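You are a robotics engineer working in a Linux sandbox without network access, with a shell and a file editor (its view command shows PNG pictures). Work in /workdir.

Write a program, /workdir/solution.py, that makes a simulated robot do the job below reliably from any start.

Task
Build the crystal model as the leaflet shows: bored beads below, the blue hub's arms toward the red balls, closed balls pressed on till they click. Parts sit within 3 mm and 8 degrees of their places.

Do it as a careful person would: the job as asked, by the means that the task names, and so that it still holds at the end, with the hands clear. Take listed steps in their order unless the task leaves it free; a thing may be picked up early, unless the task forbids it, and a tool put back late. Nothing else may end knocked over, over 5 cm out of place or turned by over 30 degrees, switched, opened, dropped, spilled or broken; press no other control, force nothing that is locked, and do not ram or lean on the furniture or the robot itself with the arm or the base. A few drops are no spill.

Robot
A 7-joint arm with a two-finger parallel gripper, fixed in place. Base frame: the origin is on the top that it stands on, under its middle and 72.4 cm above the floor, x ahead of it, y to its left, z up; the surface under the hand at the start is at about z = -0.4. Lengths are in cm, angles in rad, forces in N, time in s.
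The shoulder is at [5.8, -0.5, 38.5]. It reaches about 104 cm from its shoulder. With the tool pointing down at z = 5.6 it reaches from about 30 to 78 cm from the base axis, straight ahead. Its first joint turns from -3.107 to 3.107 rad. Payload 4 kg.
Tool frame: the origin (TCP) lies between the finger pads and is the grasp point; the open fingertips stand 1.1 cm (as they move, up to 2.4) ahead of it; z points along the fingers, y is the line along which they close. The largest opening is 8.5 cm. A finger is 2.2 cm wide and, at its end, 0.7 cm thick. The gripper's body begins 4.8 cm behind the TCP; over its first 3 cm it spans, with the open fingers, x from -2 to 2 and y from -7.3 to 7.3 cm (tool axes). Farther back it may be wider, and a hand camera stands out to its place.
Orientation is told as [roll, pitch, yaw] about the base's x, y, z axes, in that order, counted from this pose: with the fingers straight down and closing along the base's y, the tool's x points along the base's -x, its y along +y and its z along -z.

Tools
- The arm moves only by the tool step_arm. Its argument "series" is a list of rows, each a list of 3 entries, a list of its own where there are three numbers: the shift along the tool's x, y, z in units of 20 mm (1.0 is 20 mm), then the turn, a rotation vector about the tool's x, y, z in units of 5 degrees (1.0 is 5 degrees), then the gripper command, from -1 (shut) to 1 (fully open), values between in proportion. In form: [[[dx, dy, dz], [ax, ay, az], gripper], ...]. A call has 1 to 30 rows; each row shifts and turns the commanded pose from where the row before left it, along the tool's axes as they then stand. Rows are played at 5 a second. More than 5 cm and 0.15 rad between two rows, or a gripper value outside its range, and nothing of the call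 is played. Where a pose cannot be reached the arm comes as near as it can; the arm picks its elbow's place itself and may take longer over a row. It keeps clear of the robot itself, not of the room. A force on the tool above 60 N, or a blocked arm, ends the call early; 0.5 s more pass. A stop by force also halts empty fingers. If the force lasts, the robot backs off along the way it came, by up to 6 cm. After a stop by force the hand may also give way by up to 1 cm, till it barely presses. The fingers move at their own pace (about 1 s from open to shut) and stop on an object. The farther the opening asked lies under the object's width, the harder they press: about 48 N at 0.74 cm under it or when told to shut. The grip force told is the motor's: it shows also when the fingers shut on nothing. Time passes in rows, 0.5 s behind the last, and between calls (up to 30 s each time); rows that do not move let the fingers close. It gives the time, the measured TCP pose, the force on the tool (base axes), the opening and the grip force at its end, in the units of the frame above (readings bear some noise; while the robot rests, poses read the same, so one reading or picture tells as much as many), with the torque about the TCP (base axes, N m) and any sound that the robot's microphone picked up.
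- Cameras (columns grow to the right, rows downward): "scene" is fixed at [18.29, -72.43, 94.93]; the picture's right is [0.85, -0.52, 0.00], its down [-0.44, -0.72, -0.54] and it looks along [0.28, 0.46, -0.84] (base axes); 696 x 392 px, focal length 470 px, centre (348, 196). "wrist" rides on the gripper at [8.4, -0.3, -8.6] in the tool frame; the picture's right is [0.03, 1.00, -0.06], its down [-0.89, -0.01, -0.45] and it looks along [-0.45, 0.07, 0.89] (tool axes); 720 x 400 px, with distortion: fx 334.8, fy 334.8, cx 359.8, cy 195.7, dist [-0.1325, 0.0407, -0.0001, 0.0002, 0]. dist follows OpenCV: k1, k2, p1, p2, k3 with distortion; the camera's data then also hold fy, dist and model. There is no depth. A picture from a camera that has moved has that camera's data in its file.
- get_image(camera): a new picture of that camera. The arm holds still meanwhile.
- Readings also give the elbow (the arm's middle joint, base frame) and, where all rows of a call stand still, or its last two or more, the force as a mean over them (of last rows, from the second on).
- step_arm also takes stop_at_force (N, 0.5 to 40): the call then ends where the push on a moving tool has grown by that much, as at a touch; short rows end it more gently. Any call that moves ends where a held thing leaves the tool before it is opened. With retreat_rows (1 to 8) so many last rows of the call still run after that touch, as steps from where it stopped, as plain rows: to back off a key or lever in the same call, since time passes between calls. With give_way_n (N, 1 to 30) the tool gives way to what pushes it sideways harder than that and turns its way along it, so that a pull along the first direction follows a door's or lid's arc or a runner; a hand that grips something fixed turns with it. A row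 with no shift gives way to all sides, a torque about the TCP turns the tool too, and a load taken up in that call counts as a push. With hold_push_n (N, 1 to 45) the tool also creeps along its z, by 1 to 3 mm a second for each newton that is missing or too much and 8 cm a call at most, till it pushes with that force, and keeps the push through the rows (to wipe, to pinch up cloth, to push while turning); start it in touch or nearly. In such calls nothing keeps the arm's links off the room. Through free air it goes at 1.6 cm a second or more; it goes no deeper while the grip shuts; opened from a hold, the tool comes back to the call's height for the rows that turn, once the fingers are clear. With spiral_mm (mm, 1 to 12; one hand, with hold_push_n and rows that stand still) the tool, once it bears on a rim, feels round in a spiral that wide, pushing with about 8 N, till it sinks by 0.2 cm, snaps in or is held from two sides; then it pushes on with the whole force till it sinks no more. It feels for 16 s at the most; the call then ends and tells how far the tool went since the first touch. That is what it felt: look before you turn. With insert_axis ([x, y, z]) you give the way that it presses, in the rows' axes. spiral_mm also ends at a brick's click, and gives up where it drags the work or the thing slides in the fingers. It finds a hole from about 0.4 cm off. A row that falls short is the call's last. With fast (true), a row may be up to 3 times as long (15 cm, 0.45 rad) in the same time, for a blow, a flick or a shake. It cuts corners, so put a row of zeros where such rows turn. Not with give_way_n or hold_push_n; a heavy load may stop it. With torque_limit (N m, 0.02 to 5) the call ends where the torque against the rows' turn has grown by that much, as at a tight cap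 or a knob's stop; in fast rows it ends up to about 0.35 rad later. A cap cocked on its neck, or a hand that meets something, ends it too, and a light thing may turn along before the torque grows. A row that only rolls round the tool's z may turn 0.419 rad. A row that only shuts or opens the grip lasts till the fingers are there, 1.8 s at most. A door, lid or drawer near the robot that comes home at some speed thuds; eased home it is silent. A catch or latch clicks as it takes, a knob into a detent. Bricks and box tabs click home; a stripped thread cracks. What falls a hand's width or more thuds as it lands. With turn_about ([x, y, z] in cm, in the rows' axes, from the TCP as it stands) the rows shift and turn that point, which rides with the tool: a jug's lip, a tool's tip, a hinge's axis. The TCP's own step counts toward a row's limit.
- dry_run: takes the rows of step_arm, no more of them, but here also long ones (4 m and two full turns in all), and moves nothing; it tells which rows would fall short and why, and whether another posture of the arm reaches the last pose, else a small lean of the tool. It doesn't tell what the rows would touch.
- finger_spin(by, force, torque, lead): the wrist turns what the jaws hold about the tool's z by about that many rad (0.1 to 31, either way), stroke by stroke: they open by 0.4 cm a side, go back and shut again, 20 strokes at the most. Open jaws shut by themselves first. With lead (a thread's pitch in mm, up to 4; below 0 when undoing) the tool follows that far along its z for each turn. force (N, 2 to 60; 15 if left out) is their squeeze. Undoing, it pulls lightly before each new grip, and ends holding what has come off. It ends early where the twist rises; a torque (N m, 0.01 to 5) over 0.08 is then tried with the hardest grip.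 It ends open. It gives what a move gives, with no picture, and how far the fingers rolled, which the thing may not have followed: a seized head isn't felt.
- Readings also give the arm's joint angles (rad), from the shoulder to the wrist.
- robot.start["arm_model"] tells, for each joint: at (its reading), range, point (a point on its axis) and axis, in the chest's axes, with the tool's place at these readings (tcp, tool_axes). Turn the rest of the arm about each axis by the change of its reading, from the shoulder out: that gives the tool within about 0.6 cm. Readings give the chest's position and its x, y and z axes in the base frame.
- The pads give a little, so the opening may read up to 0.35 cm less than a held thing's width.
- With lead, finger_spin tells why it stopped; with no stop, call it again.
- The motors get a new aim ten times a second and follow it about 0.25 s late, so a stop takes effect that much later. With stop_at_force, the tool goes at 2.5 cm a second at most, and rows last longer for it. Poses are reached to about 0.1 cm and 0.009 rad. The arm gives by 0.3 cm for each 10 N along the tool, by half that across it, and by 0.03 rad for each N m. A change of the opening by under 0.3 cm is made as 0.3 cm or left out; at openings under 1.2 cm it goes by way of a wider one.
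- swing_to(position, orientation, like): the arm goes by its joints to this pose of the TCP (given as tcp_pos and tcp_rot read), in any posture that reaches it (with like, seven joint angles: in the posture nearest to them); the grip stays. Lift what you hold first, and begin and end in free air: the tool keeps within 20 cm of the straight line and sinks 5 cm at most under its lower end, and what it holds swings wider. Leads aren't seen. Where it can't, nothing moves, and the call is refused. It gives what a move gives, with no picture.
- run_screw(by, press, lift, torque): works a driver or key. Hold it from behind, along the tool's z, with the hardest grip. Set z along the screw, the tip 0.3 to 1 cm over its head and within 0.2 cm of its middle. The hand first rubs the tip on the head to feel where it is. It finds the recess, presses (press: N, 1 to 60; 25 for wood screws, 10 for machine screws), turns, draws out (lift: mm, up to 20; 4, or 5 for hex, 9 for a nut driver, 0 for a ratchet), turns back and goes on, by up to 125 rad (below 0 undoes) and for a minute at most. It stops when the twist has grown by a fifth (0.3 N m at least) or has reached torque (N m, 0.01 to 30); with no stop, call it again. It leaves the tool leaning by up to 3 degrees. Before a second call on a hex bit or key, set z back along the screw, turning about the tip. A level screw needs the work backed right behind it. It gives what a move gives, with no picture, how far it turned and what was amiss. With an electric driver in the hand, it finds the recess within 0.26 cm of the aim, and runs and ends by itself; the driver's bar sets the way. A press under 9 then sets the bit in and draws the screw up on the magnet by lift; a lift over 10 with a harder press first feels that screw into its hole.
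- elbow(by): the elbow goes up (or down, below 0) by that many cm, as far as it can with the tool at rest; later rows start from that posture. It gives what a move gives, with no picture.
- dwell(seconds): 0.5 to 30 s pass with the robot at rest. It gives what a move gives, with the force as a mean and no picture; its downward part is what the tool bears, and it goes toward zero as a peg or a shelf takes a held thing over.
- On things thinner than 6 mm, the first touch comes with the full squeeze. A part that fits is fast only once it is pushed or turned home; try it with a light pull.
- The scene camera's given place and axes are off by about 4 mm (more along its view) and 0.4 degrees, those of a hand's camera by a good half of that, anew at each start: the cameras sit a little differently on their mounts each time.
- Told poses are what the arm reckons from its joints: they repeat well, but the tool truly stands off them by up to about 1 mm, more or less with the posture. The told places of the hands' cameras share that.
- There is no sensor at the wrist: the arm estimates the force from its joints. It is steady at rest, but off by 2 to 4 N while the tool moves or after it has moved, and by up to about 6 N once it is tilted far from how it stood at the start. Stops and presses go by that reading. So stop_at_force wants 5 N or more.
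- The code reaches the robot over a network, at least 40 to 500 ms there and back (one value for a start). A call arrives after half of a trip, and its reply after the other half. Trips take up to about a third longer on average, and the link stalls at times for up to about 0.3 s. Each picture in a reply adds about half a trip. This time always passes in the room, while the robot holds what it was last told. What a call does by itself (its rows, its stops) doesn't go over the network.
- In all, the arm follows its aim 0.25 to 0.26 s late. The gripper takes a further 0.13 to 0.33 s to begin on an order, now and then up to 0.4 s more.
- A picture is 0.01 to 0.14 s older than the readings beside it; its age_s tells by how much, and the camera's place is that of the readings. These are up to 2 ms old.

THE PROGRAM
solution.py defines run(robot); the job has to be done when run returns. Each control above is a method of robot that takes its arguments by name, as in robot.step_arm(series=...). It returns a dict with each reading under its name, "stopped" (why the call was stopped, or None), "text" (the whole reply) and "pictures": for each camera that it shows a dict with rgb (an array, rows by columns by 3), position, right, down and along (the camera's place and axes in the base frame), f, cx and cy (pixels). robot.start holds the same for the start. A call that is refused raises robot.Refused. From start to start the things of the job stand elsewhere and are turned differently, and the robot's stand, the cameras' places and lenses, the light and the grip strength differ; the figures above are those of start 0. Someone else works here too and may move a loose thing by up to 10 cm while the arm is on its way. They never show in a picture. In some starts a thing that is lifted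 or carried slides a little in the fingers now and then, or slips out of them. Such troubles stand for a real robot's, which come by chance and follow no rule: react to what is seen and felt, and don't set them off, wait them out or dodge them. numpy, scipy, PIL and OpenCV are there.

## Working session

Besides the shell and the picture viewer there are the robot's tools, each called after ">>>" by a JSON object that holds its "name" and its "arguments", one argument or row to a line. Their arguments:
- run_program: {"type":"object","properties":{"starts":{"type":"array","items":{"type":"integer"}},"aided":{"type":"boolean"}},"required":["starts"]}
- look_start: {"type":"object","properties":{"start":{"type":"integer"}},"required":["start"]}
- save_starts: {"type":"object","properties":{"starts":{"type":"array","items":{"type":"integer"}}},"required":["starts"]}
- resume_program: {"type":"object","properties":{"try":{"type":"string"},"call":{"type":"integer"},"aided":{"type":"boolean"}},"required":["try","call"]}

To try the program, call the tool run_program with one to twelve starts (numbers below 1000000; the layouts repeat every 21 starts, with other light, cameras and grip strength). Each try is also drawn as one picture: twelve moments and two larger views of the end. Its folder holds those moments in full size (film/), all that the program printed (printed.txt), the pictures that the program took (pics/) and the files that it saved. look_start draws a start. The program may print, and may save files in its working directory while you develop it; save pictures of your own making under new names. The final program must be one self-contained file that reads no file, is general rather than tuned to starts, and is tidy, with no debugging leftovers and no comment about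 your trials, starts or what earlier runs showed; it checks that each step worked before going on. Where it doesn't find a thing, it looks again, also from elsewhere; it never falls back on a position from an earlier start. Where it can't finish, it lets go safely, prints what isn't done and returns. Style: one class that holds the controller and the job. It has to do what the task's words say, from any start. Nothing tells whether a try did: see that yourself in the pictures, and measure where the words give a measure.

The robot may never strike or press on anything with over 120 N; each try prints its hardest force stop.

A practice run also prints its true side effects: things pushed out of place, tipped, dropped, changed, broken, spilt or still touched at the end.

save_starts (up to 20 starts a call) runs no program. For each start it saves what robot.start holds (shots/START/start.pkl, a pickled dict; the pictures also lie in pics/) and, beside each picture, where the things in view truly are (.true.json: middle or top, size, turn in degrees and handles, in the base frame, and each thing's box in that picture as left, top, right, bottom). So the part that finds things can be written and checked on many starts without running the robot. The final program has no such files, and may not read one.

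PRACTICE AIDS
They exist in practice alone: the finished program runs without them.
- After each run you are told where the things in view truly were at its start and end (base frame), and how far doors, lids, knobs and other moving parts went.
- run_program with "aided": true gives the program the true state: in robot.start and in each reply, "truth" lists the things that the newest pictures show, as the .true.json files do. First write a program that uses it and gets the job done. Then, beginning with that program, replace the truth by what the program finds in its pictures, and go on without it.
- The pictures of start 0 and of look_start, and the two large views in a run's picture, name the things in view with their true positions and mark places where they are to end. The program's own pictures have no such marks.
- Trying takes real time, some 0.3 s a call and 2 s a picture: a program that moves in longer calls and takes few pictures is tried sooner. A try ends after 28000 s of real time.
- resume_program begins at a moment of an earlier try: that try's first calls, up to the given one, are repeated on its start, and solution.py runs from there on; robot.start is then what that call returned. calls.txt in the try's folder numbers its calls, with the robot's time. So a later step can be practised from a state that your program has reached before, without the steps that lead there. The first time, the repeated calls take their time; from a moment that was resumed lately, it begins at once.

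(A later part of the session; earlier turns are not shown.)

```bash
cd /workdir && head -c 29000 src/e_builder.py
```

```text
# ---------------------------------------------------------------- the job

class CrystalBuilder:
    """The controller and the job. A step that fails raises RuntimeError and is tried anew."""

    def __init__(self, robot):
        self.robot, self.reading = robot, robot.start
        self.aim, self.gap, self.clicked = self.pose(), FULL_GAP, False
        pictures, (position, frame) = robot.start["pictures"], self.aim
        self.gains = {name: white_gains(np.asarray(p["rgb"])) for name, p in pictures.items()}
        self.camera = (pictures["wrist"]["position"] - position) @ frame
        self.sight = np.asarray(pictures["wrist"]["along"]) @ frame
        self.mount, self.view = np.zeros(7), None
        self.table, self.base, self.leaflet, self.boards, self.walls = 0.0, None, None, [], []
        self.parts, self.built, self.held, self.spots = [], [], None, None

    # ------------------------------------------------------------ moving

    def pose(self):
        frame = Rotation.from_euler("xyz", self.reading["tcp_rot"]).as_matrix() @ TOOL_DOWN
        return np.array(self.reading["tcp_pos"], float), frame

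    def rows(self, poses):
        rows, (here, facing) = [], self.aim
        for position, frame in poses:
            shift, twist = (position - here) @ facing, np.degrees(turn_vector(facing.T @ frame))
            rows.append([(shift / 2).tolist(), (twist / 5).tolist(), 2 * self.gap / FULL_GAP - 1])
            here, facing = position, frame
        return rows

    def follow(self, path, **options):
        """Plays a path and tells whether it ran to its end. The aim tracks the commanded pose."""
        poses = list(zip(*path))
        for first in range(0, len(poses), 30):
            chunk = poses[first:first + 30]
            self.reading, self.view = self.robot.step_arm(series=self.rows(chunk), **options), None
            (goal, facing), (position, frame) = chunk[-1], self.pose()
            twist, stopped = turn_vector(frame @ facing.T), bool(self.reading["stopped"])
            if stopped:
                way = unit(goal - self.aim[0])
                goal = goal + way * ((position - goal) @ way)
            trust = 1.0 if norm(position - goal) > 0.8 or norm(twist) > 0.05 else 0.25
            self.aim = goal + trust * (position - goal), turn(trust * twist) @ facing
            self.clicked |= any(sound in str(self.reading.get("heard")) for sound in ("snap", "click"))
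            self.check_load()
            if stopped:
                return False
        return True

    def move(self, position, frame=None, stride=2.5, **options):
        goal = position, self.aim[1] if frame is None else frame
        return self.follow(straight_path(self.aim, goal, stride), **options)

    def grip(self, gap):
        self.gap = float(min(gap, FULL_GAP))
        self.move(*self.aim)

    def route(self, goal):
        """Paths that lead to the goal clear of everything, no higher than they must be; or None."""
        for height in (0, 10, 15, 20, 24, 28, 32, 36, 42):
            start, end = ((p + max(self.table + height - p[2], 0) * UP, f) for p, f in (self.aim, goal))
            sweep = sweeping_path(start, end, 1.5)
            if not reachable(*sweep, slack=0.25).all() or self.gaps(*sweep).min() < 2.2:
                continue
            if all(self.gaps(*straight_path(low, high, 1.0)).min() > min(self.gaps(*low).min() - 0.3, 0.3)
                   for low, high in ((self.aim, start), (goal, end))):
                rise, sink = ([straight_path(a, b, 3.0)] if norm(a[0] - b[0]) > 0 else []
                              for a, b in ((self.aim, start), (end, goal)))
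                return rise + [sweeping_path(start, end, ROW_SHIFT)] + sink
        return None

    def travel(self, goal, onward=()):
        """Goes to the goal if there is a way, and if the arm can go on from there through more poses."""
        paths = self.route(goal)
        if paths is None:
            return False
        droop = (SHOULDER + wrist_and_elbow(*self.aim)[1] - self.reading["elbow"])[2]
        if droop > 2.5:
            self.reading = self.robot.elbow(by=float(droop))
        poses = [pose for path in paths for pose in list(zip(*path))[::-len(path[0]) // 8][::-1]]
        if self.robot.dry_run(series=self.rows(poses + list(onward))).get("would fall short"):
            return False
        if not all(self.follow(path) for path in paths):
            raise RuntimeError("the arm was stopped on its way")
        return True

    # ------------------------------------------------------------ the room

    def place_of(self, rod, height):
        return placed(self.base, [(*rod, height)])[0]

    def blocks(self, without=None):
        """Everything the hand has to keep clear of."""
        blocks, arm = list(ROBOT_STAND), self.arm_spheres(*self.aim)
        for way, distance in self.walls:
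            distance = max(distance, max(arm[:, :3] @ way + arm[:, 3]) + 3)
            blocks.append(upright_block(way * (distance + 50), 200, half=(50, 200), yaw=bearing(way)))
        if self.base is None:
            return blocks + [upright_block(-UP, LEAFLET_LENGTH * np.sin(LEAFLET_SLOPE), half=(200, 200))]
        blocks.append(upright_block(self.base[:3], PLATE_TOP, (PLATE_HALF + 0.1,) * 2, yaw=self.base[3]))
        for rod, tip in TIP.items():
            blocks.append(upright_block(self.place_of(rod, 0), tip - 0.2, rounding=ROD_RADIUS))
        for board in self.boards:
            blocks.append(upright_block(board[:3], BOARD_TOP, np.add(BOARD_HALF, 0.25), yaw=board[3]))
            blocks += [upright_block(foot, 3.1, rounding=0.4) for foot in placed(board, [(*p, 0) for p in PEGS])]
        if self.leaflet:
            foot, half_width = self.leaflet
            frame = turn(foot[3] * UP) @ turn([LEAFLET_SLOPE, 0, 0])
            half = np.array([half_width, LEAFLET_LENGTH / 2, 9.0])
            blocks.append((foot[:3] + frame @ (half * [0, 1, -1]), frame, half, 0.8))
        # Where a ball has rolled up against something, that thing can't reach any farther.
        balls = np.array([(*part.centre, RADIUS[part.colour]) for part in self.parts if len(part.sightings) > 1])
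        blocks = [(*block[:3], block[3] + gaps_to([block], balls, limit=0.0).min(initial=0)) for block in blocks]
        blocks.append(upright_block((self.table - 50) * UP, 50, half=(200, 200)))
        for colour, rod, height in self.built:
            blocks += ball_blocks(part_spheres(colour, self.place_of(rod, height), turn(self.base[3] * UP)))
        for part in self.parts:
            if part is not without:
                blocks += ball_blocks(part_spheres(part.colour, part.centre, part.frame))
        return blocks

    def arm_spheres(self, positions, frames, gap=None):
        """Hand and forearm at these poses: the hand as it is now, or empty and opened to a gap."""
        spheres = hand_spheres(self.reading["finger_gap"] if gap is None else gap, self.camera)
        if self.held and gap is None:
            spheres = np.vstack([spheres, part_spheres(self.held.colour, self.held.centre, self.held.frame)])
        wrist, elbow = wrist_and_elbow(positions, frames)
        forearm = SHOULDER + np.moveaxis(np.linspace(wrist, elbow, 7), 0, -2)
        return np.concatenate([carried(spheres, positions, frames), np.insert(forearm, 3, 5.5, axis=-1)], axis=-2)

    def gaps(self, positions, frames, gap=None, without=None):
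        return gaps_to(self.blocks(without), self.arm_spheres(positions, frames, gap))

    def in_line_of_sight(self, eyes, target, without=None):
        way = eyes - target
        steps = np.minimum(np.arange(3.0, 45.0, 1.0)[:, None], norm(way, axis=-1)[..., None, None])
        spheres = np.insert(target + steps * unit(way)[..., None, :], 3, 0.0, axis=-1)
        solid = [block for block in self.blocks(without) if block[3] + block[2].min() > 0.55]
        return gaps_to(solid, spheres, limit=1.0).min(axis=-1) > 0.5

    # ------------------------------------------------------------ looking

    def picture(self, camera="wrist"):
        view = make_view(self.robot.get_image(camera=camera)["pictures"][camera], self.gains[camera])
        if camera == "wrist":
            correct_mount(view, self.mount)
            hide(view, carried(hand_spheres(self.reading["finger_gap"], self.camera), *self.pose()))
        return view

    def look(self):
        self.view = self.picture()
        if self.base is not None:
            self.notice(self.view)
        return self.view

    def look_at(self, target, side, slant, distance):
        """Takes a picture from about this side (a bearing) and slant from above; None if there is no way."""
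        frames = np.tile(VIEW_FRAMES, (3, 1, 1))
        distances = distance * np.repeat([1.0, 1.25, 1.6], len(VIEW_FRAMES))
        eyes = target - distances[:, None] * (frames @ self.sight)
        positions = eyes - frames @ self.camera
        costs = (angle(eyes - target, np.cos(slant) * UP + np.sin(slant) * heading(side))
                 + 0.2 * angle(frames[..., 2], -UP) + 0.6 * distances / distance
                 + 0.04 * np.abs(spin_of(positions, frames) - spin_of(*self.aim)))
        costs[~reachable(positions, frames)] = np.inf
        if self.gap < FULL_GAP and not self.held and self.gaps(*self.aim, FULL_GAP).min() > 1:
            self.grip(FULL_GAP)
        choices = (k for k in roomiest(costs, lambda k: self.gaps(positions[k], frames[k]), 2.6)
                   if self.base is None or self.in_line_of_sight(eyes[k], target))
        if any(self.travel((positions[k], frames[k])) for k in islice(choices, 0, 24, 3)):
            return self.look()
        return None

    def loose_sightings(self, view, rim):
        """Balls in the picture whose sizes fit their lying on the table or a board."""
        sightings = [seen for colour in RADIUS for seen in find_spheres(view, colour)]
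        return [seen for seen in sightings if seen.rim > (0.3 if seen.colour == "blue" else rim)
                and abs(seen.centre[2] - self.table - 3) < 2.2 + 0.06 * seen.distance]

    def notice(self, view):
        """Brings the list of loose parts up to date with a picture."""
        sightings = self.loose_sightings(view, 0.4)
        unmatched = [(colour, self.place_of(rod, height)) for colour, _, rod, height in PLACES if height == LOW]
        unmatched += [(colour, self.place_of(rod, height)) for colour, rod, height in self.built]
        for part in list(self.parts):
            near = [s for s in sightings if s.colour == part.colour and miss(s, part.centre) < 1.2]
            if near:
                seen = min(near, key=lambda s: miss(s, part.centre))
                sightings = [s for s in sightings if s is not seen]
                add_sighting(part, seen)
            elif self.has_gone(view, part):
                self.forget(part)
            else:
                unmatched.append((part.colour, part.centre))
        for seen in sightings:
            known = any(colour == seen.colour and norm(np.cross(centre - seen.centre, seen.ray)) < 1.2
                        for colour, centre in unmatched)
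            if not known and seen.distance < 60 and self.in_line_of_sight(view.position, seen.centre):
                self.parts.append(new_part(seen.colour, seen.centre, rolled=self.spots is not None))
                add_sighting(self.parts[-1], seen)

    def forget(self, part):
        self.parts = [other for other in self.parts if other is not part]

    def has_gone(self, view, part):
        disc = part.centre + 0.7 * circle(unit(part.centre - view.position), 8)
        return (norm(part.centre - view.position) < 60 and in_sight(view, disc).all()
                and sample(view.masks[part.colour], project(view, disc)).mean() < 0.2
                and self.in_line_of_sight(view.position, part.centre, part))

    def scene_spots(self):
        """Rough places of the balls that the fixed camera shows."""
        view = self.picture("scene")
        return [at_height(view, seen.ray, self.table + 2) for seen in self.loose_sightings(view, 0.55)]

    def sweep(self, spots, turned):
        """Pictures of the whole strip that these spots lie in, each from another side."""
        middle, along = strip_of(spots)
        reach = (spots - middle) @ along
        stations = np.linspace(reach.min() + 2, reach.max() - 2, 7)
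        for station, side, slant in zip(stations, (3.1, 4.4, 5.5, 1.2, 2.4, 4.2, 3.1), (0.5, 0.7, 0.2) * 3):
            view = self.look_at(middle + station * along, bearing(along) + side + turned, slant, 42)
            if view:
                yield view

    def survey(self):
        """Calibrates the hand camera and finds the table, the base, the boards, the leaflet and the parts."""
        views = []
        for turned in (0.0, 1.0, -1.0):
            spots = np.array(self.scene_spots())
            if len(spots) < 5:
                spots = 50 * heading(np.array([-1.0, 0.0, 1.0]) + 0.5 * turned)
            else:
                self.walls = walls_round(spots)
            views += self.sweep(spots, turned)
            groups = self.agreed_balls(views)
            if len(groups) < 5:
                continue
            self.mount = calibrate(groups)
            for view in views:
                correct_mount(view, self.mount)
            self.table = table_height(self.agreed_balls(views))
            base, self.leaflet = find_base(views, self.table), find_leaflet(views, self.table)
            self.boards = find_boards(views, self.table)
            if base is not None and (turned < 0 or self.leaflet and len(self.boards) == 2):
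                self.base = base
                for view in views:
                    self.notice(view)
                places = np.array([part.centre for part in self.parts if len(part.sightings) > 1])
                self.spots, self.walls = spots_among(places, self.table), walls_round(places)
                return
        raise RuntimeError("the base was not found")

    def agreed_balls(self, views):
        sightings = [s for view in views for s in self.loose_sightings(view, 0.65) if s.colour != "blue"]
        return [group for group in group_sightings(sightings) if len(group) > 1]

    def search(self, colour):
        """Looks for parts that are not on the list: where the fixed camera shows one, then everywhere."""
        def count():
            return sum(part.colour == colour for part in self.parts)

        known = count()
        for spot in self.scene_spots():
            if all(norm(spot - part.centre) > 3.5 for part in self.parts):
                self.look_at(spot, bearing(-spot), 0.3, 30)
        for turned in (0.0, 1.5):
            if count() <= known:
                any(count() > known for _ in self.sweep(self.spots, turned))
        return count() > known

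    def inspect(self, part, for_hole=False):
        """Looks at a part from several sides, till it is well placed and, from low down, shows a hole."""
        side = bearing(part.centre - SHOULDER)
        around = [(turned, 1.25 if for_hole else 0.6) for turned in (0.9, -0.9, -2.4, 2.4)]
        for turned, slant in [(0.0, 0.5)] * for_hole + around:
            self.look_at(part.centre, side + turned, slant, 21)
            if not any(other is part for other in self.parts):
                raise RuntimeError("a part is not where it was")
            if well_seen(part) and (part.hole is not None or not for_hole):
                break
        part.examined |= for_hole
        if not well_seen(part):
            self.forget(part)
            raise RuntimeError("a part does not show well enough")

    def track_base(self, views):
        """Fits the base anew, since it slides easily; if it isn't where it was, finds it again."""
        pose, share = fit_base(views, self.base, self.built)
        if share > 0.3 and norm(pose[:3] - self.base[:3]) < 1:
            self.base = np.r_[pose[:2], 0.7 * self.base[2] + 0.3 * pose[2], pose[3]]
            return
        old, self.base = self.base, None
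        try:
            views = [self.look_at(old[:3], bearing(old) + side, 0.4, 44) for side in (-1.5, 0.0, 1.5)]
            pose = find_base([view for view in views if view], self.table)
            if pose is not None:
                old = np.r_[pose[:3], old[3] + wrap(pose[3] - old[3], np.pi / 2)]
        finally:
            self.base = old
        raise RuntimeError("the base has moved")

    # ------------------------------------------------------------ handling parts

    def check_load(self):
        if self.held and self.reading["finger_gap"] < grip_width(self.held.colour) - 0.7:
            opening, self.held = grip_width(self.held.colour) + RELEASE, None
            self.grip(opening)
            raise RuntimeError("a part slipped out of the fingers")

    def measure_load(self, view):
        """Sees where the held part sits in the fingers now."""
        (position, frame), held = self.pose(), self.held
        expected = position + frame @ held.centre
        seen = sphere_near(view, held.colour, expected)
        if seen is None:
            seen = min(find_spheres(view, held.colour), key=lambda s: norm(s.centre - expected), default=None)
        if seen is None or norm(seen.centre - expected) > 3:
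            return
        if held.colour == "blue":
            sleeve = frame @ held.frame[:, 2]
            slide = (meet(np.array([expected, seen.centre]), np.array([sleeve, seen.ray])) - expected) @ sleeve
            held.centre = held.centre + (abs(slide) > 0.4) * slide * held.frame[:, 2]
        else:
            held.centre = (seen.centre - position) @ frame

    def grasps(self, part, frames, then=np.eye(3)):
        """Yields grasps (position, frame), best first, that stay clear of the table when turned afterwards."""
        target, width, off_flats = part.centre, grip_width(part.colour), np.zeros(len(frames))
        if part.colour == "blue":
            frames = frames[np.abs(frames[:, 2, 1]) < 0.01]
            off_flats = np.abs(wrap(bearing(frames[..., 1]) - SLEEVE_FLAT, np.pi / 4))
            frames, target = part.frame @ frames, target + SLEEVE_GRIP * part.frame[:, 2]
        lifts, setbacks = np.repeat(GRIP_SHIFTS, len(frames), axis=0).T
        frames, off_flats = np.tile(frames, (len(GRIP_SHIFTS), 1, 1)), np.tile(off_flats, len(GRIP_SHIFTS))
        positions = target + lifts[:, None] * UP - (GRIP_DEPTH + setbacks[:, None]) * frames[..., 2]
        costs = (angle(frames[..., 2], -UP) ** 2 + angle(frames[..., 2] @ then.T, -UP) ** 2 + off_flats
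                 + 2 * (lifts + setbacks) + 1.5 * np.abs(frames[:, 2, 1]) + 0.03 * np.abs(spin_of(positions, frames)))
        hand = hand_spheres(width, self.camera)
        lowest = np.min((then @ frames)[:, 2] @ hand[:, :3].T - hand[:, 3], axis=1)
        lowest += (positions - part.centre) @ then[2] + resting_height(part.colour)
        costs[~reachable(positions, frames) | (lowest < 0.03)] = np.inf

        def room(k):
            return np.hstack([self.gaps(positions[k], frames[k], width + OPENING),
                              self.gaps(positions[k], frames[k], width, part)[:, :len(hand)]])

        for k in roomiest(costs, room, 0.2):
            _, low, back = approach(positions[k], frames[k])
            way, others = straight_path(low, back, 1.0), self.blocks(part)
            load = part_spheres(part.colour, (part.centre - positions[k]) @ frames[k], frames[k].T @ part.frame)
            at_rest = gaps_to(others, carried(load, positions[k], frames[k])).min()
            if (self.gaps(*way, width + OPENING).min() > 0.25 and reachable(*back, slack=0.1)
                    and gaps_to(others, carried(load, *way)).min() > min(at_rest, 0) - 0.1):
                yield positions[k], frames[k]

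    def pick(self, part, grasps):
        """Takes the part with the first grasp that the arm can get to; tells whether there was one."""
        width, planned, blank = grip_width(part.colour), part.centre, part.hole is None
        for position, frame in islice(grasps, 8):
            poses = approach(position, frame)
            if self.travel(poses[2], poses[1::-1]):
                break
        else:
            return False
        view = self.look()
        if part.seen_from is not view.position or norm(part.centre - planned) > 0.35:
            raise RuntimeError("a part is not where it was")
        if blank and part.hole is not None:
            raise RuntimeError("a part does not lie as it seemed to")
        (position, _), (low, _), (back, _) = approach(position + part.centre - planned, frame)
        self.grip(width + OPENING)
        if not (self.move(low, stop_at_force=9) and self.move(position, stop_at_force=9)):
            if norm(self.pose()[0] - position) > 0.3:
                self.move(back)
                raise RuntimeError("the fingers met something")
        self.grip(width - SQUEEZE)
        if abs(self.reading["finger_gap"] - width) > 0.5:
            self.grip(width + OPENING)
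            self.move(back)
            raise RuntimeError("the fingers missed the part")
        position, frame = self.pose()
        self.forget(part)
        self.held = moved_part(part, (part.centre - position) @ frame * [1, 0, 1], frame.T @ part.frame)
        self.move(low)
        self.move(back)
        return True

    def set_downs(self, colour, centre, frame):
        """Yields tool poses, turned only about the vertical, that set a held part on a free spot."""
        def room(spots, height):
            return gaps_to(self.blocks(), np.insert(spots + height * UP, 3, 0.0, axis=1), limit=height) / height

        spots = self.spots[room(self.spots, 5.0) > 0.99]
        frames = np.tile(turn(np.radians(np.arange(0, 360, 20))[:, None] * UP) @ frame, (len(spots), 1, 1))
        spots = np.repeat(spots, 18, axis=0)
        positions = spots + resting_height(colour) * UP - frames @ centre
        costs = (np.abs(norm((spots - SHOULDER) * LEVEL, axis=1) - 48) / 22) ** 4
        costs += 0.03 * np.abs(spin_of(positions, frames))
        costs[~reachable(positions, frames, slack=-0.1) | (costs > 1)] = np.inf
        costs -= room(spots, 16.0)
        gap = grip_width(colour) + OPENING
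        for k in roomiest(costs, lambda k: self.gaps(positions[k] + 0.6 * UP, frames[k], gap), 0.5):
            _, low, back = approach(positions[k], frames[k])
            if self.gaps(*straight_path(low, back, 1.0), gap).min() > 1:
                yield positions[k], frames[k]

    def put_down(self, frame):
        """Sets the held part on a free spot, with the tool leaning as this frame does."""
        held = self.held
        for position, frame in islice(self.set_downs(held.colour, held.centre, frame), 12):
            poses = approach(position, frame)
            if self.travel(poses[2], poses[1::-1]):
                break
        else:
            raise RuntimeError("there is no room to set the part down")
        planned = held.centre
        self.measure_load(self.look())
        (position, _), (low, _), (back, _) = approach(position + frame @ (planned - held.centre), frame)
        self.move(low)
        self.move(position - 0.3 * UP, stride=0.15, stop_at_force=5)
        position, frame = self.pose()
        self.held = None
        self.parts.append(moved_part(held, position + frame @ held.centre, frame @ held.frame))
        self.grip(grip_width(held.colour) + OPENING)
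        self.move(low)
        self.move(back)
        self.look()

    def restage(self, part):
        """Moves a part to a free spot within easy reach, turned toward upright; tells whether it could."""
        if next(self.grasps(part, ALL_GRASPS), None) is None:
            return False
        needed = shortest_turn(part.frame[:, 2], UP)
        tilts = [0.0] + [tilt for tilt in STEADY_TILTS if tilt < norm(needed) - 0.3 and part.colour != "blue"]
        for tilt in dict.fromkeys(tilts + [norm(needed)]):
            then = turn(needed - tilt * unit(needed))
            grasps = (grasp for grasp in islice(self.grasps(part, ALL_GRASPS, then), 30) if next(
                self.set_downs(part.colour, (part.centre - grasp[0]) @ grasp[1], then @ grasp[1]), None))
            if self.pick(part, grasps):
                self.held.rolled |= bool(norm(needed) > 0)
                self.put_down(then @ self.pose()[1])
                return True
        return False

    def make_room(self, part):
        """Moves away a neighbour of a part that no grasp reaches."""
        self.inspect(part)
        for other in sorted(self.parts, key=lambda p: norm(p.centre - part.centre))[1:4]:
            if norm(other.centre - part.centre) < 16:
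                self.inspect(other)
                other.frame = self.stance(other, "hub" if other.colour == "blue" else "bead")
                if self.restage(other):
                    return
        raise RuntimeError(f"no grasp reaches a {part.colour} part")

    def next_part(self, colour, kind):
        """The loose part that is most likely to be of this kind."""
        def cost(part):
            if kind == "bead":
                unfit = 8 + 90 * part.examined if part.hole is None else 4 * (angle(part.hole, UP) > 0.25)
            else:
                unfit = 4 * (part.hole is not None)
            return (unfit + 5 * part.doubts + part.failures + (len(part.sightings) < 2)
                    + norm(part.centre - self.base[:3]) / 100)

        wanted = sum(place[0] == colour for place in PLACES[len(self.built):])
        parts = [part for part in self.parts if part.colour == colour]
        if min(map(cost, parts), default=99) > (4 if len(parts) < wanted else 90):
            self.search(colour)
        part = min((part for part in self.parts if part.colour == colour), key=cost, default=None)
        if part is None or cost(part) > 90:
            for part in self.parts:
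                part.examined = False
            raise RuntimeError(f"no {colour} {kind} was found")
        return part

    def stance(self, part, kind):
        """The part's frame; its z has to point up for the part to go on a rod."""
        if kind == "hub":
            frame = fit_hub(part.views, part.centre)
            return fit_hub(part.views, part.centre, upright=True) if frame[2, 2] > 0.95 else frame
        if part.hole is not None:
            if kind == "bead":
                bore = part.hole * np.copysign(1, part.hole[2])
                return turn(shortest_turn(UP, bore) * (angle(bore, UP) > 0.25))
            part.doubts = 0
            return turn(shortest_turn(UP, -part.hole))
        if part.frame[2, 2] < 0.93:
            return part.frame
        if part.doubts:
            # It didn't go on and shows no hole, so the hole is askew underneath: roll it over to see.
            return turn(1.9 * heading(bearing(part.centre - SHOULDER) - np.pi / 2))
        return np.eye(3)

    def fetch(self, colour, kind, frames):
        """Ends with an upright part of this kind in the fingers, held with one of these tool frames."""
        part = None
        for _ in range(20):
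            part = part or self.next_part(colour, kind)
            if not well_seen(part):
                self.inspect(part)
            unsure = kind == "bead" or kind == "ball" and (part.doubts or part.rolled)
            if unsure and part.hole is None and not part.examined:
                self.inspect(part, for_hole=True)
            if kind == "bead" and part.hole is None:
                part = None
                continue
            part.failures += 1
            part.frame = self.stance(part, kind)
            if part.frame[2, 2] > 0.999 and self.pick(part, self.grasps(part, frames)):
                return
            if self.restage(part):
                part = None
            else:
                self.make_room(part)
        raise RuntimeError(f"no {colour} {kind} could be stood upright")

    # ------------------------------------------------------------ building

    def hover(self, place, frames, offset, openings):
        """Brings a point of the tool high over a place, with the frame that fits best between the rods."""
        positions = place - frames @ offset
        top = (self.base[2] + HIGH + 3 + (resting_height(self.held.colour) if self.held else 2) - place[2]) * UP
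        costs = 0.03 * np.abs(spin_of(positions, frames) - spin_of(*self.aim))
        costs[~(reachable(positions, frames) & reachable(positions + top, frames))] = np.inf

        def room(k):
            return np.min([self.gaps(positions[k] + z * UP, frames[k], gap)
                           for z, gap in product((0, 0.5, 2, 4, 6), openings)], axis=0)

        for k in islice(roomiest(costs, room, 0.15), 12):
            if self.travel((positions[k] + top, frames[k]), [(positions[k], frames[k])]):
                view = self.look()
                self.track_base([view])
                return frames[k], view
        raise RuntimeError("the hand does not fit over the rod")

    def settle(self,
```

```bash
cd /workdir && tail -c +29001 src/e_builder.py | head -c 29500
```

```text
 position, frame, offset):
        """Moves till the point at this offset from the TCP stands just where it should."""
        for _ in range(4):
            self.move(position, frame)
            actual, facing = self.pose()
            if norm((actual - position + (facing - frame) @ offset)[:2]) < 0.05:
                return

    def rise(self):
        """Straight up out of the model."""
        self.move(self.aim[0] * LEVEL + max(self.aim[0][2], self.base[2] + HIGH + 6) * UP)

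    def thread(self, kind, rod, height):
        """Slides the held part down its rod, feeling about for the hole if need be."""
        held, width = self.held, grip_width(self.held.colour)
        if kind == "bead":
            # A bead is let go where the rod's tip comes near the palm; it slides the rest of the way.
            height = TIP[rod] - held.centre[2] - 4.5
        yaws = self.base[3] + np.radians(np.arange(0, 360, 90 if kind == "hub" else 3))
        frame, view = self.hover(self.place_of(rod, height), turn(yaws[:, None] * UP) @ held.frame.T,
                                 held.centre, (width, width + RELEASE))
        self.measure_load(view)
        if kind == "hub":
            position, facing = self.pose()
            frame = turn(-np.clip(self.hub_error(view, position + facing @ held.centre), -0.1, 0.1) * UP) @ frame
        touch, ahead = TIP[rod] + resting_height(held.colour), unit(frame[:, 0] * LEVEL)
        for nudge in np.array([0 * ahead, 0 * ahead, ahead, -ahead, frame[:, 1], -frame[:, 1]]) * 0.2:
            foot = self.place_of(rod, 0) + nudge - frame @ held.centre
            self.settle(foot + (touch + 0.5) * UP, frame, held.centre)
            self.move(foot + (touch - 1.1) * UP, frame, stride=0.2, stop_at_force=6)
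            felt = self.load_height()
            self.measure_load(self.picture())
            if self.clicked or max(felt, self.load_height()) < touch - 0.7:
                foot = foot * LEVEL + (self.base[2] - frame[2] @ held.centre) * UP
                any(self.move(foot + height * UP, frame, stop_at_force=7) for _ in range(1 if kind == "ball" else 3))
                return
            self.move(self.aim[0] + (touch + 1 - self.load_height()) * UP)
            self.measure_load(self.picture())
        held.doubts += 1
        raise RuntimeError(f"a {held.colour} {kind} does not go on its rod")

    def load_height(self):
        position, frame = self.pose()
        return position[2] + frame[2] @ self.held.centre - self.base[2]

    def press(self):
        """Pushes straight down, harder and harder, till the ball clicks or the fingers slide; then eases off."""
        (start, frame), level = self.aim, self.pose()[0][2]
        for _ in range(10):
            force = np.array(self.reading["ft_force"], float)
            if self.clicked or force[2] > 51 or self.pose()[0][2] < level - 0.55:
                break
            goal = self.aim[0] + 0.02 * force * LEVEL - min(0.3, (55 - force[2]) / 35) * UP
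            if not self.move(goal):
                break
            # The arm gives under the load, so its readings don't tell where it aims.
            self.aim = goal, frame
        self.move(start)

    def press_with_fingertips(self, colour, rod, height):
        """Clicks home a ball that sits loosely on its rod."""
        frames = turn(np.radians(np.arange(0, 360, 15))[:, None] * UP) @ TOOL_DOWN
        frame, _ = self.hover(self.place_of(rod, height + RADIUS[colour] + 0.8), frames, SHUT_TIPS, (0.0,))
        self.grip(0.0)
        top = self.place_of(rod, height + RADIUS[colour]) - frame @ SHUT_TIPS
        self.settle(top + UP, frame, SHUT_TIPS)
        self.move(top - 0.2 * UP, stride=0.2, stop_at_force=6)
        self.press()
        self.rise()
        if not self.clicked:
            raise RuntimeError(f"a {colour} ball does not click")

    def hub_error(self, view, centre):
        """By how much the hub's arms point past the red balls."""
        return wrap(bearing(fit_hub([view], centre, upright=True)[:, 0]) - self.base[3], np.pi / 2)

    def true_up_hub(self):
        """Turns the hub by its sleeve till its arms point at the side rods."""
        for _ in range(4):
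            view = self.view_of_seated("blue", CENTRE, MIDDLE)
            if view is None:
                raise RuntimeError("the hub does not show in its place")
            error = self.hub_error(view, self.place_of(CENTRE, MIDDLE))
            if abs(error) < np.radians(3.5):
                return
            yaws = self.base[3] + error + SLEEVE_FLAT + np.arange(8) * np.pi / 4
            opening, offset = grip_width("blue") + OPENING, GRIP_DEPTH * UP
            frame, _ = self.hover(self.place_of(CENTRE, MIDDLE + SLEEVE_GRIP), turn(yaws[:, None] * UP) @ TOOL_DOWN,
                                  offset, (opening,))
            position = self.place_of(CENTRE, MIDDLE + SLEEVE_GRIP) - frame @ offset
            self.grip(opening)
            self.settle(position + 4 * UP, frame, offset)
            if self.move(position, stop_at_force=7):
                self.grip(grip_width("blue") - 0.2)
                self.move(position, turn(-error * UP) @ frame)
                self.grip(opening)
            self.rise()

    def view_of_seated(self, colour, rod, height):
        """A picture that shows this part in its place, from here or from another side; or None."""
        place = self.place_of(rod, height)
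        view = self.view or self.look()
        for turned in (0.4, -0.4, 2.0, -2.0, 2.75):
            if view and shows_seated(view, colour, place):
                return view
            view = self.look_at(place, self.base[3] + np.arctan2(rod[1], rod[0]) + turned, 0.7, 24)
        return view if view and shows_seated(view, colour, place) else None

    def put_on(self, colour, kind, rod, height):
        """Fetches one part and leaves it on its rod."""
        self.fetch(colour, kind, STEEP_GRASPS if rod in SIDES else LEVEL_GRASPS)
        self.clicked = False
        self.thread(kind, rod, height)
        if kind == "ball":
            self.press()
        self.held = None
        self.grip(grip_width(colour) + RELEASE)
        self.rise()

    def recover(self):
        """After a failed step: sets down what is held."""
        if self.held:
            self.put_down(self.aim[1])

    def persist(self, step, *arguments):
        """Tries a step till it works, and passes its trouble on if it keeps failing."""
        for left in reversed(range(10)):
            try:
                self.recover()
                return step(*arguments)
            except (RuntimeError, self.robot.Refused):
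                if not left:
                    raise

    def add(self, colour, kind, rod, height):
        """Puts a part in its place and sees that it is there; one that slipped may have landed there, too."""
        try:
            self.put_on(colour, kind, rod, height)
        except RuntimeError:
            if self.held or norm((self.aim[0] - self.place_of(rod, 0)) * LEVEL) > 3:
                raise
        self.built.append((colour, rod, height))
        if not self.persist(self.view_of_seated, colour, rod, height):
            self.built.pop()
            raise RuntimeError(f"a {colour} {kind} did not stay in its place")

    def faults(self):
        """Looks the finished model over and lists what is amiss."""
        faults = []
        for colour, kind, rod, height in PLACES:
            view = self.view_of_seated(colour, rod, height)
            if view is None:
                faults.append(f"the {colour} {kind} on the rod at {rod} does not show in its place")
            elif kind == "hub" and abs(self.hub_error(view, self.place_of(rod, height))) > np.radians(8):
                faults.append("the hub's arms do not point at the red balls")
        return faults

    def build(self):
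        try:
            self.persist(self.survey)
            for colour, kind, rod, height in PLACES:
                if (rod, height) in ((SIDES[0], MIDDLE), (CENTRE, HIGH)):
                    self.persist(self.true_up_hub)
                self.persist(self.add, colour, kind, rod, height)
                if kind == "ball" and not self.clicked:
                    self.persist(self.press_with_fingertips, colour, rod, height)
            self.look_at(self.place_of(CENTRE, MIDDLE), bearing(-self.base[:3]), 0.5, 32)
            faults = self.persist(self.faults)
        except (RuntimeError, self.robot.Refused) as trouble:
            faults = [str(trouble)] + [f"no {colour} {kind} on the rod at {rod}"
                                       for colour, kind, rod, _ in PLACES[len(self.built):]]
        self.withdraw()
        print("Not done: " + "; ".join(faults) if faults else "The model is built.")

    def withdraw(self):
        """Sets down what is still held and leaves the hand open, high above the table."""
        with suppress(RuntimeError, self.robot.Refused):
            self.persist(self.recover)
            if self.travel((self.aim[0] * LEVEL + max(self.aim[0][2], self.table + 30) * UP, self.aim[1])):
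                self.grip(FULL_GAP)


def run(robot):
    CrystalBuilder(robot).build()
```

```bash
cd /workdir && cat src/b_vision.py
```

```text
# ---------------------------------------------------------------- pictures

def white_gains(rgb):
    """Channel gains that make the bright, pale parts of a picture grey."""
    pixels = rgb[::3, ::3].reshape(-1, 3).astype(float) + 1
    top = pixels.max(axis=1)
    pale = pixels[(pixels.min(axis=1) > 0.62 * top) & (top < 252)]
    if len(pale) < 100:
        return np.ones(3)
    white = np.median(pale[pale.sum(axis=1) >= np.percentile(pale.sum(axis=1), 60)], axis=0)
    return white.mean() / white


def make_view(picture, gains):
    """A picture with its camera and with a mask for each colour of the kit."""
    rgb = (np.asarray(picture["rgb"]) * gains).astype(np.float32)
    level = np.log(cv2.GaussianBlur(rgb, (0, 0), 0.8) + 6)
    red, blue = level[..., 0] - level[..., 1], level[..., 2] - level[..., 1]
    masks = {
        "green": (red < -0.3) & (blue < -0.03),
        "red": (red > 0.62) & (red - blue > 0.35),
        "blue": (blue > 0.3) & (blue - red > 0.55),
        "wood": (red > 0.06) & (red < 0.62) & (red - blue > 0.36) & (blue < -0.08),
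    }
    axes = Rotation.from_matrix([picture["right"], picture["down"], picture["along"]]).as_matrix()
    position = np.array(picture["position"], float)
    matrix = np.array([[picture["f"], 0, picture["cx"]],
                       [0, picture.get("fy", picture["f"]), picture["cy"]], [0, 0, 1]], float)
    return Record(rgb=rgb, grey=np.sqrt(rgb @ np.float32([0.3, 0.55, 0.15]) + 5),
                  masks={name: mask.astype(np.float32) for name, mask in masks.items()},
                  free=np.ones(rgb.shape[:2], np.float32), f=matrix[0, 0], matrix=matrix,
                  dist=np.array(picture.get("dist", np.zeros(5)), float),
                  told=(position, axes), position=position, axes=axes, swell=-0.2)


def correct_mount(view, error):
    """Moves the view's camera from its told pose by an error as calibrate gives it."""
    position, axes = view.told
    view.position, view.axes, view.swell = position + error[:3] @ axes, turn(error[3:6]) @ axes, error[6]


def project(view, points):
    q = (np.asarray(points, float) - view.position) @ view.axes.T
    depth = np.maximum(q[..., 2], 1e-3)
    x, y = np.clip(q[..., 0] / depth, -4, 4), np.clip(q[..., 1] / depth, -4, 4)
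    k1, k2, p1, p2, k3 = view.dist
    r2 = np.minimum(x * x + y * y, 4)
    scale = 1 + r2 * (k1 + r2 * (k2 + r2 * k3))
    u = x * scale + 2 * p1 * x * y + p2 * (r2 + 2 * x * x)
    v = y * scale + 2 * p2 * x * y + p1 * (r2 + 2 * y * y)
    return np.stack([u, v], axis=-1) * np.diag(view.matrix)[:2] + view.matrix[:2, 2]


def rays(view, pixels):
    pixels = np.asarray(pixels, float)
    flat = cv2.undistortPointsIter(pixels.reshape(-1, 1, 2), view.matrix, view.dist,
                                   None, None, (3, 30, 1e-8)).reshape(-1, 2)
    return unit(np.c_[flat, np.ones(len(flat))] @ view.axes).reshape(*pixels.shape[:-1], 3)


def at_height(view, ray, z):
    """Where rays from the camera come down to a height."""
    return view.position + ray * ((z - view.position[2]) / np.minimum(ray[..., 2:], -1e-3))


def sample(image, pixels, border=cv2.BORDER_CONSTANT):
    grid = np.asarray(pixels, np.float32)
    flat = grid.reshape(-1, 2)
    rows = np.resize(flat, (-(-len(flat) // 256), 256, 2))
    values = cv2.remap(image, rows, None, cv2.INTER_LINEAR, borderMode=border)
    return values.reshape(-1, *image.shape[2:])[:len(flat)].reshape(grid.shape[:-1] + image.shape[2:])


def in_sight(view, points):
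    """Whether points fall inside the picture and beside the hand."""
    return sample(view.free, project(view, points)) > 0.99


def meet(origins, directions):
    """The point nearest to several lines."""
    squares = np.eye(3) - directions[..., :, None] * directions[..., None, :]
    return np.linalg.solve(squares.sum(axis=0) + 1e-9 * np.eye(3),
                           (squares @ origins[..., None]).sum(axis=0))[..., 0]


def fit_circle(points, tolerance):
    """Middle, radius and inlier count of the circle that passes most of the points."""
    if len(points) < 16:
        return np.zeros(2), 0.0, 0
    rows, squares = np.c_[2 * points, np.ones(len(points))], np.sum(points ** 2, axis=1)
    picks = np.random.default_rng(0).integers(len(points), size=(80, 3))
    trials = np.linalg.solve(rows[picks] + 1e-7 * np.eye(3), squares[picks][..., None])[..., 0]

    def misses(c):
        radius = np.sqrt(np.abs(c[..., 2] + np.sum(c[..., :2] ** 2, axis=-1)))
        return np.abs(norm(points - c[..., None, :2], axis=-1) - radius[..., None]), radius

    best = trials[np.argmin(np.minimum(misses(trials)[0], tolerance).sum(axis=1))]
    for _ in range(4):
        weight = np.clip(1 - (misses(best)[0] / (1.5 * tolerance)) ** 2, 1e-4, 1)
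        best = np.linalg.lstsq(rows * weight[:, None], squares * weight, rcond=None)[0]
    miss, radius = misses(best)
    return best[:2], float(radius), int(np.sum(miss < tolerance))


def mask_circle(view, colour, pixels, radii, spokes, size):
    """The circle on which the spokes leave the colour's mask."""
    inside = sample(view.masks[colour], pixels) > 0.5
    leaves = inside[:, :-1] & ~inside[:, 1:] & (sample(view.free, pixels[:, 1:]) > 0.99)
    edges, valid = radii[::-1][np.argmax(leaves[:, ::-1], axis=1)], leaves.any(axis=1)
    return fit_circle((spokes * edges[:, None])[valid], 0.9 + 0.02 * size)


def contrast_circle(view, colour, pixels, radii, spokes, size):
    """The nearby circle of highest contrast; the sheen on a ball's rim hides its colour there."""
    colours, inside = sample(view.rgb, pixels), sample(view.masks[colour], pixels)
    contrast = np.log1p(norm(np.roll(colours, 4, axis=1) - np.roll(colours, -4, axis=1), axis=2) / 15)
    contrast *= np.roll(sample(view.free, pixels) * (1 - 0.7 * inside), -8, axis=1)
    contrast *= inside[:, radii < 0.85 * size].max(axis=1, keepdims=True)
    steps = np.linspace(-1, 1, 13) * 0.16 * size
    trials = np.array(list(product(steps, steps, steps[3:] + size)))
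    along = trials[:, :2] @ spokes.T
    edges = along + np.sqrt(trials[:, 2:] ** 2 - np.sum(trials[:, :2] ** 2, axis=1, keepdims=True) + along ** 2)
    cells = np.clip(np.round((edges - radii[0]) / (radii[1] - radii[0])).astype(int), 4, len(radii) - 9)
    best = trials[np.argmax(contrast[np.arange(len(spokes)), cells].sum(axis=1))]
    return best[:2], best[2], len(spokes)


def edge_circle(view, colour, pixels, radii, spokes, size):
    """The circle through the steepest point of each spoke, to a fraction of a pixel."""
    inside, free = sample(view.masks[colour], pixels) > 0.5, sample(view.free, pixels) > 0.99
    light = cv2.GaussianBlur(sample(view.rgb, pixels) ** 2.2, (9, 1), 2.0)
    slope = norm(np.gradient(light, axis=1), axis=2) * (np.abs(radii - size) < 2.3)
    peak = np.maximum(slope - 0.7 * slope.max(axis=1, keepdims=True), 0) + 1e-9
    valid = (inside[:, (radii > 0.75 * size - 2) & (radii < size)].any(axis=1)
             & ~inside[:, np.searchsorted(radii, size + 3.5)] & free[:, np.abs(radii - size) < 2.3].all(axis=1))
    return fit_circle((spokes * (peak @ radii / peak.sum(axis=1))[:, None])[valid], 0.45)


def fit_sphere(view, colour, ray, size):
    """Fits the outline of a ball, from a rough direction and a rough radius in pixels."""
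    spokes = heading(np.arange(90) * 2 * np.pi / 90)[:, :2]
    for stage in (mask_circle, mask_circle, contrast_circle, edge_circle, edge_circle):
        if stage is contrast_circle and (size < 14 or colour == "blue"):
            continue
        plane, reach = np.array(across(ray)), max(5.0, 0.45 * size)
        radii = size + np.arange(-reach, reach, 0.25)
        pixels = project(view, view.position + ray * view.f + (spokes @ plane)[:, None] * radii[:, None])
        middle, size, hits = stage(view, colour, pixels, radii, spokes, size)
        if hits < 12 or not 3 < size < 150 or norm(middle) > 2 * size:
            return None
        ray = unit(ray * view.f + middle @ plane)
    distance = RADIUS[colour] * np.hypot(view.f, size) / (size - view.swell)
    return Record(view=view, colour=colour, ray=ray, size=size, rim=hits / len(spokes),
                  distance=distance, centre=view.position + ray * distance)


def sphere_near(view, colour, centre):
    """The outline of a ball that is expected about here, or None."""
    offset = centre - view.position
    size = view.f * RADIUS[colour] / np.sqrt(max(offset @ offset - RADIUS[colour] ** 2, 1.0))
    found = fit_sphere(view, colour, unit(offset), size)
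    if found and abs(found.size - size) < 0.15 * size + 0.5 and angle(found.ray, offset) * view.f < size:
        return found
    return None


def find_spheres(view, colour):
    """All round patches of a colour."""
    mask = cv2.morphologyEx(view.masks[colour].astype(np.uint8), cv2.MORPH_OPEN, np.ones((2, 2)))
    mask = cv2.morphologyEx(mask, cv2.MORPH_CLOSE, np.ones((9, 9) if colour == "blue" else (3, 3)))
    outlines = cv2.findContours(mask, cv2.RETR_EXTERNAL, cv2.CHAIN_APPROX_SIMPLE)[0]
    for outline in outlines:
        cv2.fillPoly(mask, [cv2.convexHull(outline) if colour == "blue" else outline], 1)
    depth = cv2.distanceTransform(mask, cv2.DIST_L2, 5)
    found = []
    for _ in range(60):
        _, size, _, pixel = cv2.minMaxLoc(depth)
        if not 3 < size < 200:
            break
        cv2.circle(depth, pixel, int(1.3 * size + 1), 0, -1)
        ray = rays(view, pixel)
        ball = fit_sphere(view, colour, ray, size * (ray @ view.axes[2]) ** 0.7)
        if ball and ball.rim > 0.3 and all(angle(ball.ray, b.ray) * view.f > 0.5 * b.size for b in found):
            found.append(ball)
    return found


def group_sightings(sightings):
    """Gathers sightings from several views that agree on one ball."""
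    groups = []
    for seen in sorted(sightings, key=lambda s: -s.size * s.rim):
        for group in groups:
            if group[0].colour != seen.colour or any(s.view is seen.view for s in group):
                continue
            both = group + [seen]
            centre = centre_of(both)
            if all(norm(np.cross(centre - s.view.position, s.ray)) < 0.7
                   and abs(norm(centre - s.view.position) / s.distance - 1) < 0.1 for s in both):
                group.append(seen)
                break
        else:
            groups.append([seen])
    return groups


def centre_of(sightings):
    """The middle of a ball from its directions and, more weakly, its apparent sizes."""
    weights = [(np.eye(3) - 0.998 * np.outer(s.ray, s.ray)) * (s.rim / s.distance) ** 2 for s in sightings]
    return np.linalg.solve(sum(weights), sum(w @ s.centre for w, s in zip(weights, sightings)))


def calibrate(groups):
    """The hand camera's error (shift, turn, swell of outlines in pixels) that makes all views agree."""
    def misses(error):
        terms = [error / [0.25, 0.25, 0.25, 0.005, 0.005, 0.005, 0.3]]
        spin = turn(error[3:6])
        for group in groups:
            origins = np.array([s.view.told[0] + error[:3] @ s.view.told[1] for s in group])
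            aims = np.array([s.view.axes @ s.ray @ spin @ s.view.told[1] for s in group])
            offsets = meet(origins, aims) - origins
            f, radius = group[0].view.f, RADIUS[group[0].colour]
            sizes = f * radius / np.sqrt(np.sum(offsets ** 2, axis=1) - radius ** 2)
            terms.append((unit(offsets) - aims).ravel() * f / 0.3)
            terms.append((sizes + error[6] - [s.size for s in group]) / 0.2)
        return np.concatenate(terms)

    return least_squares(misses, np.zeros(7), loss="soft_l1", x_scale=[1, 1, 1, 0.02, 0.02, 0.02, 1]).x
```

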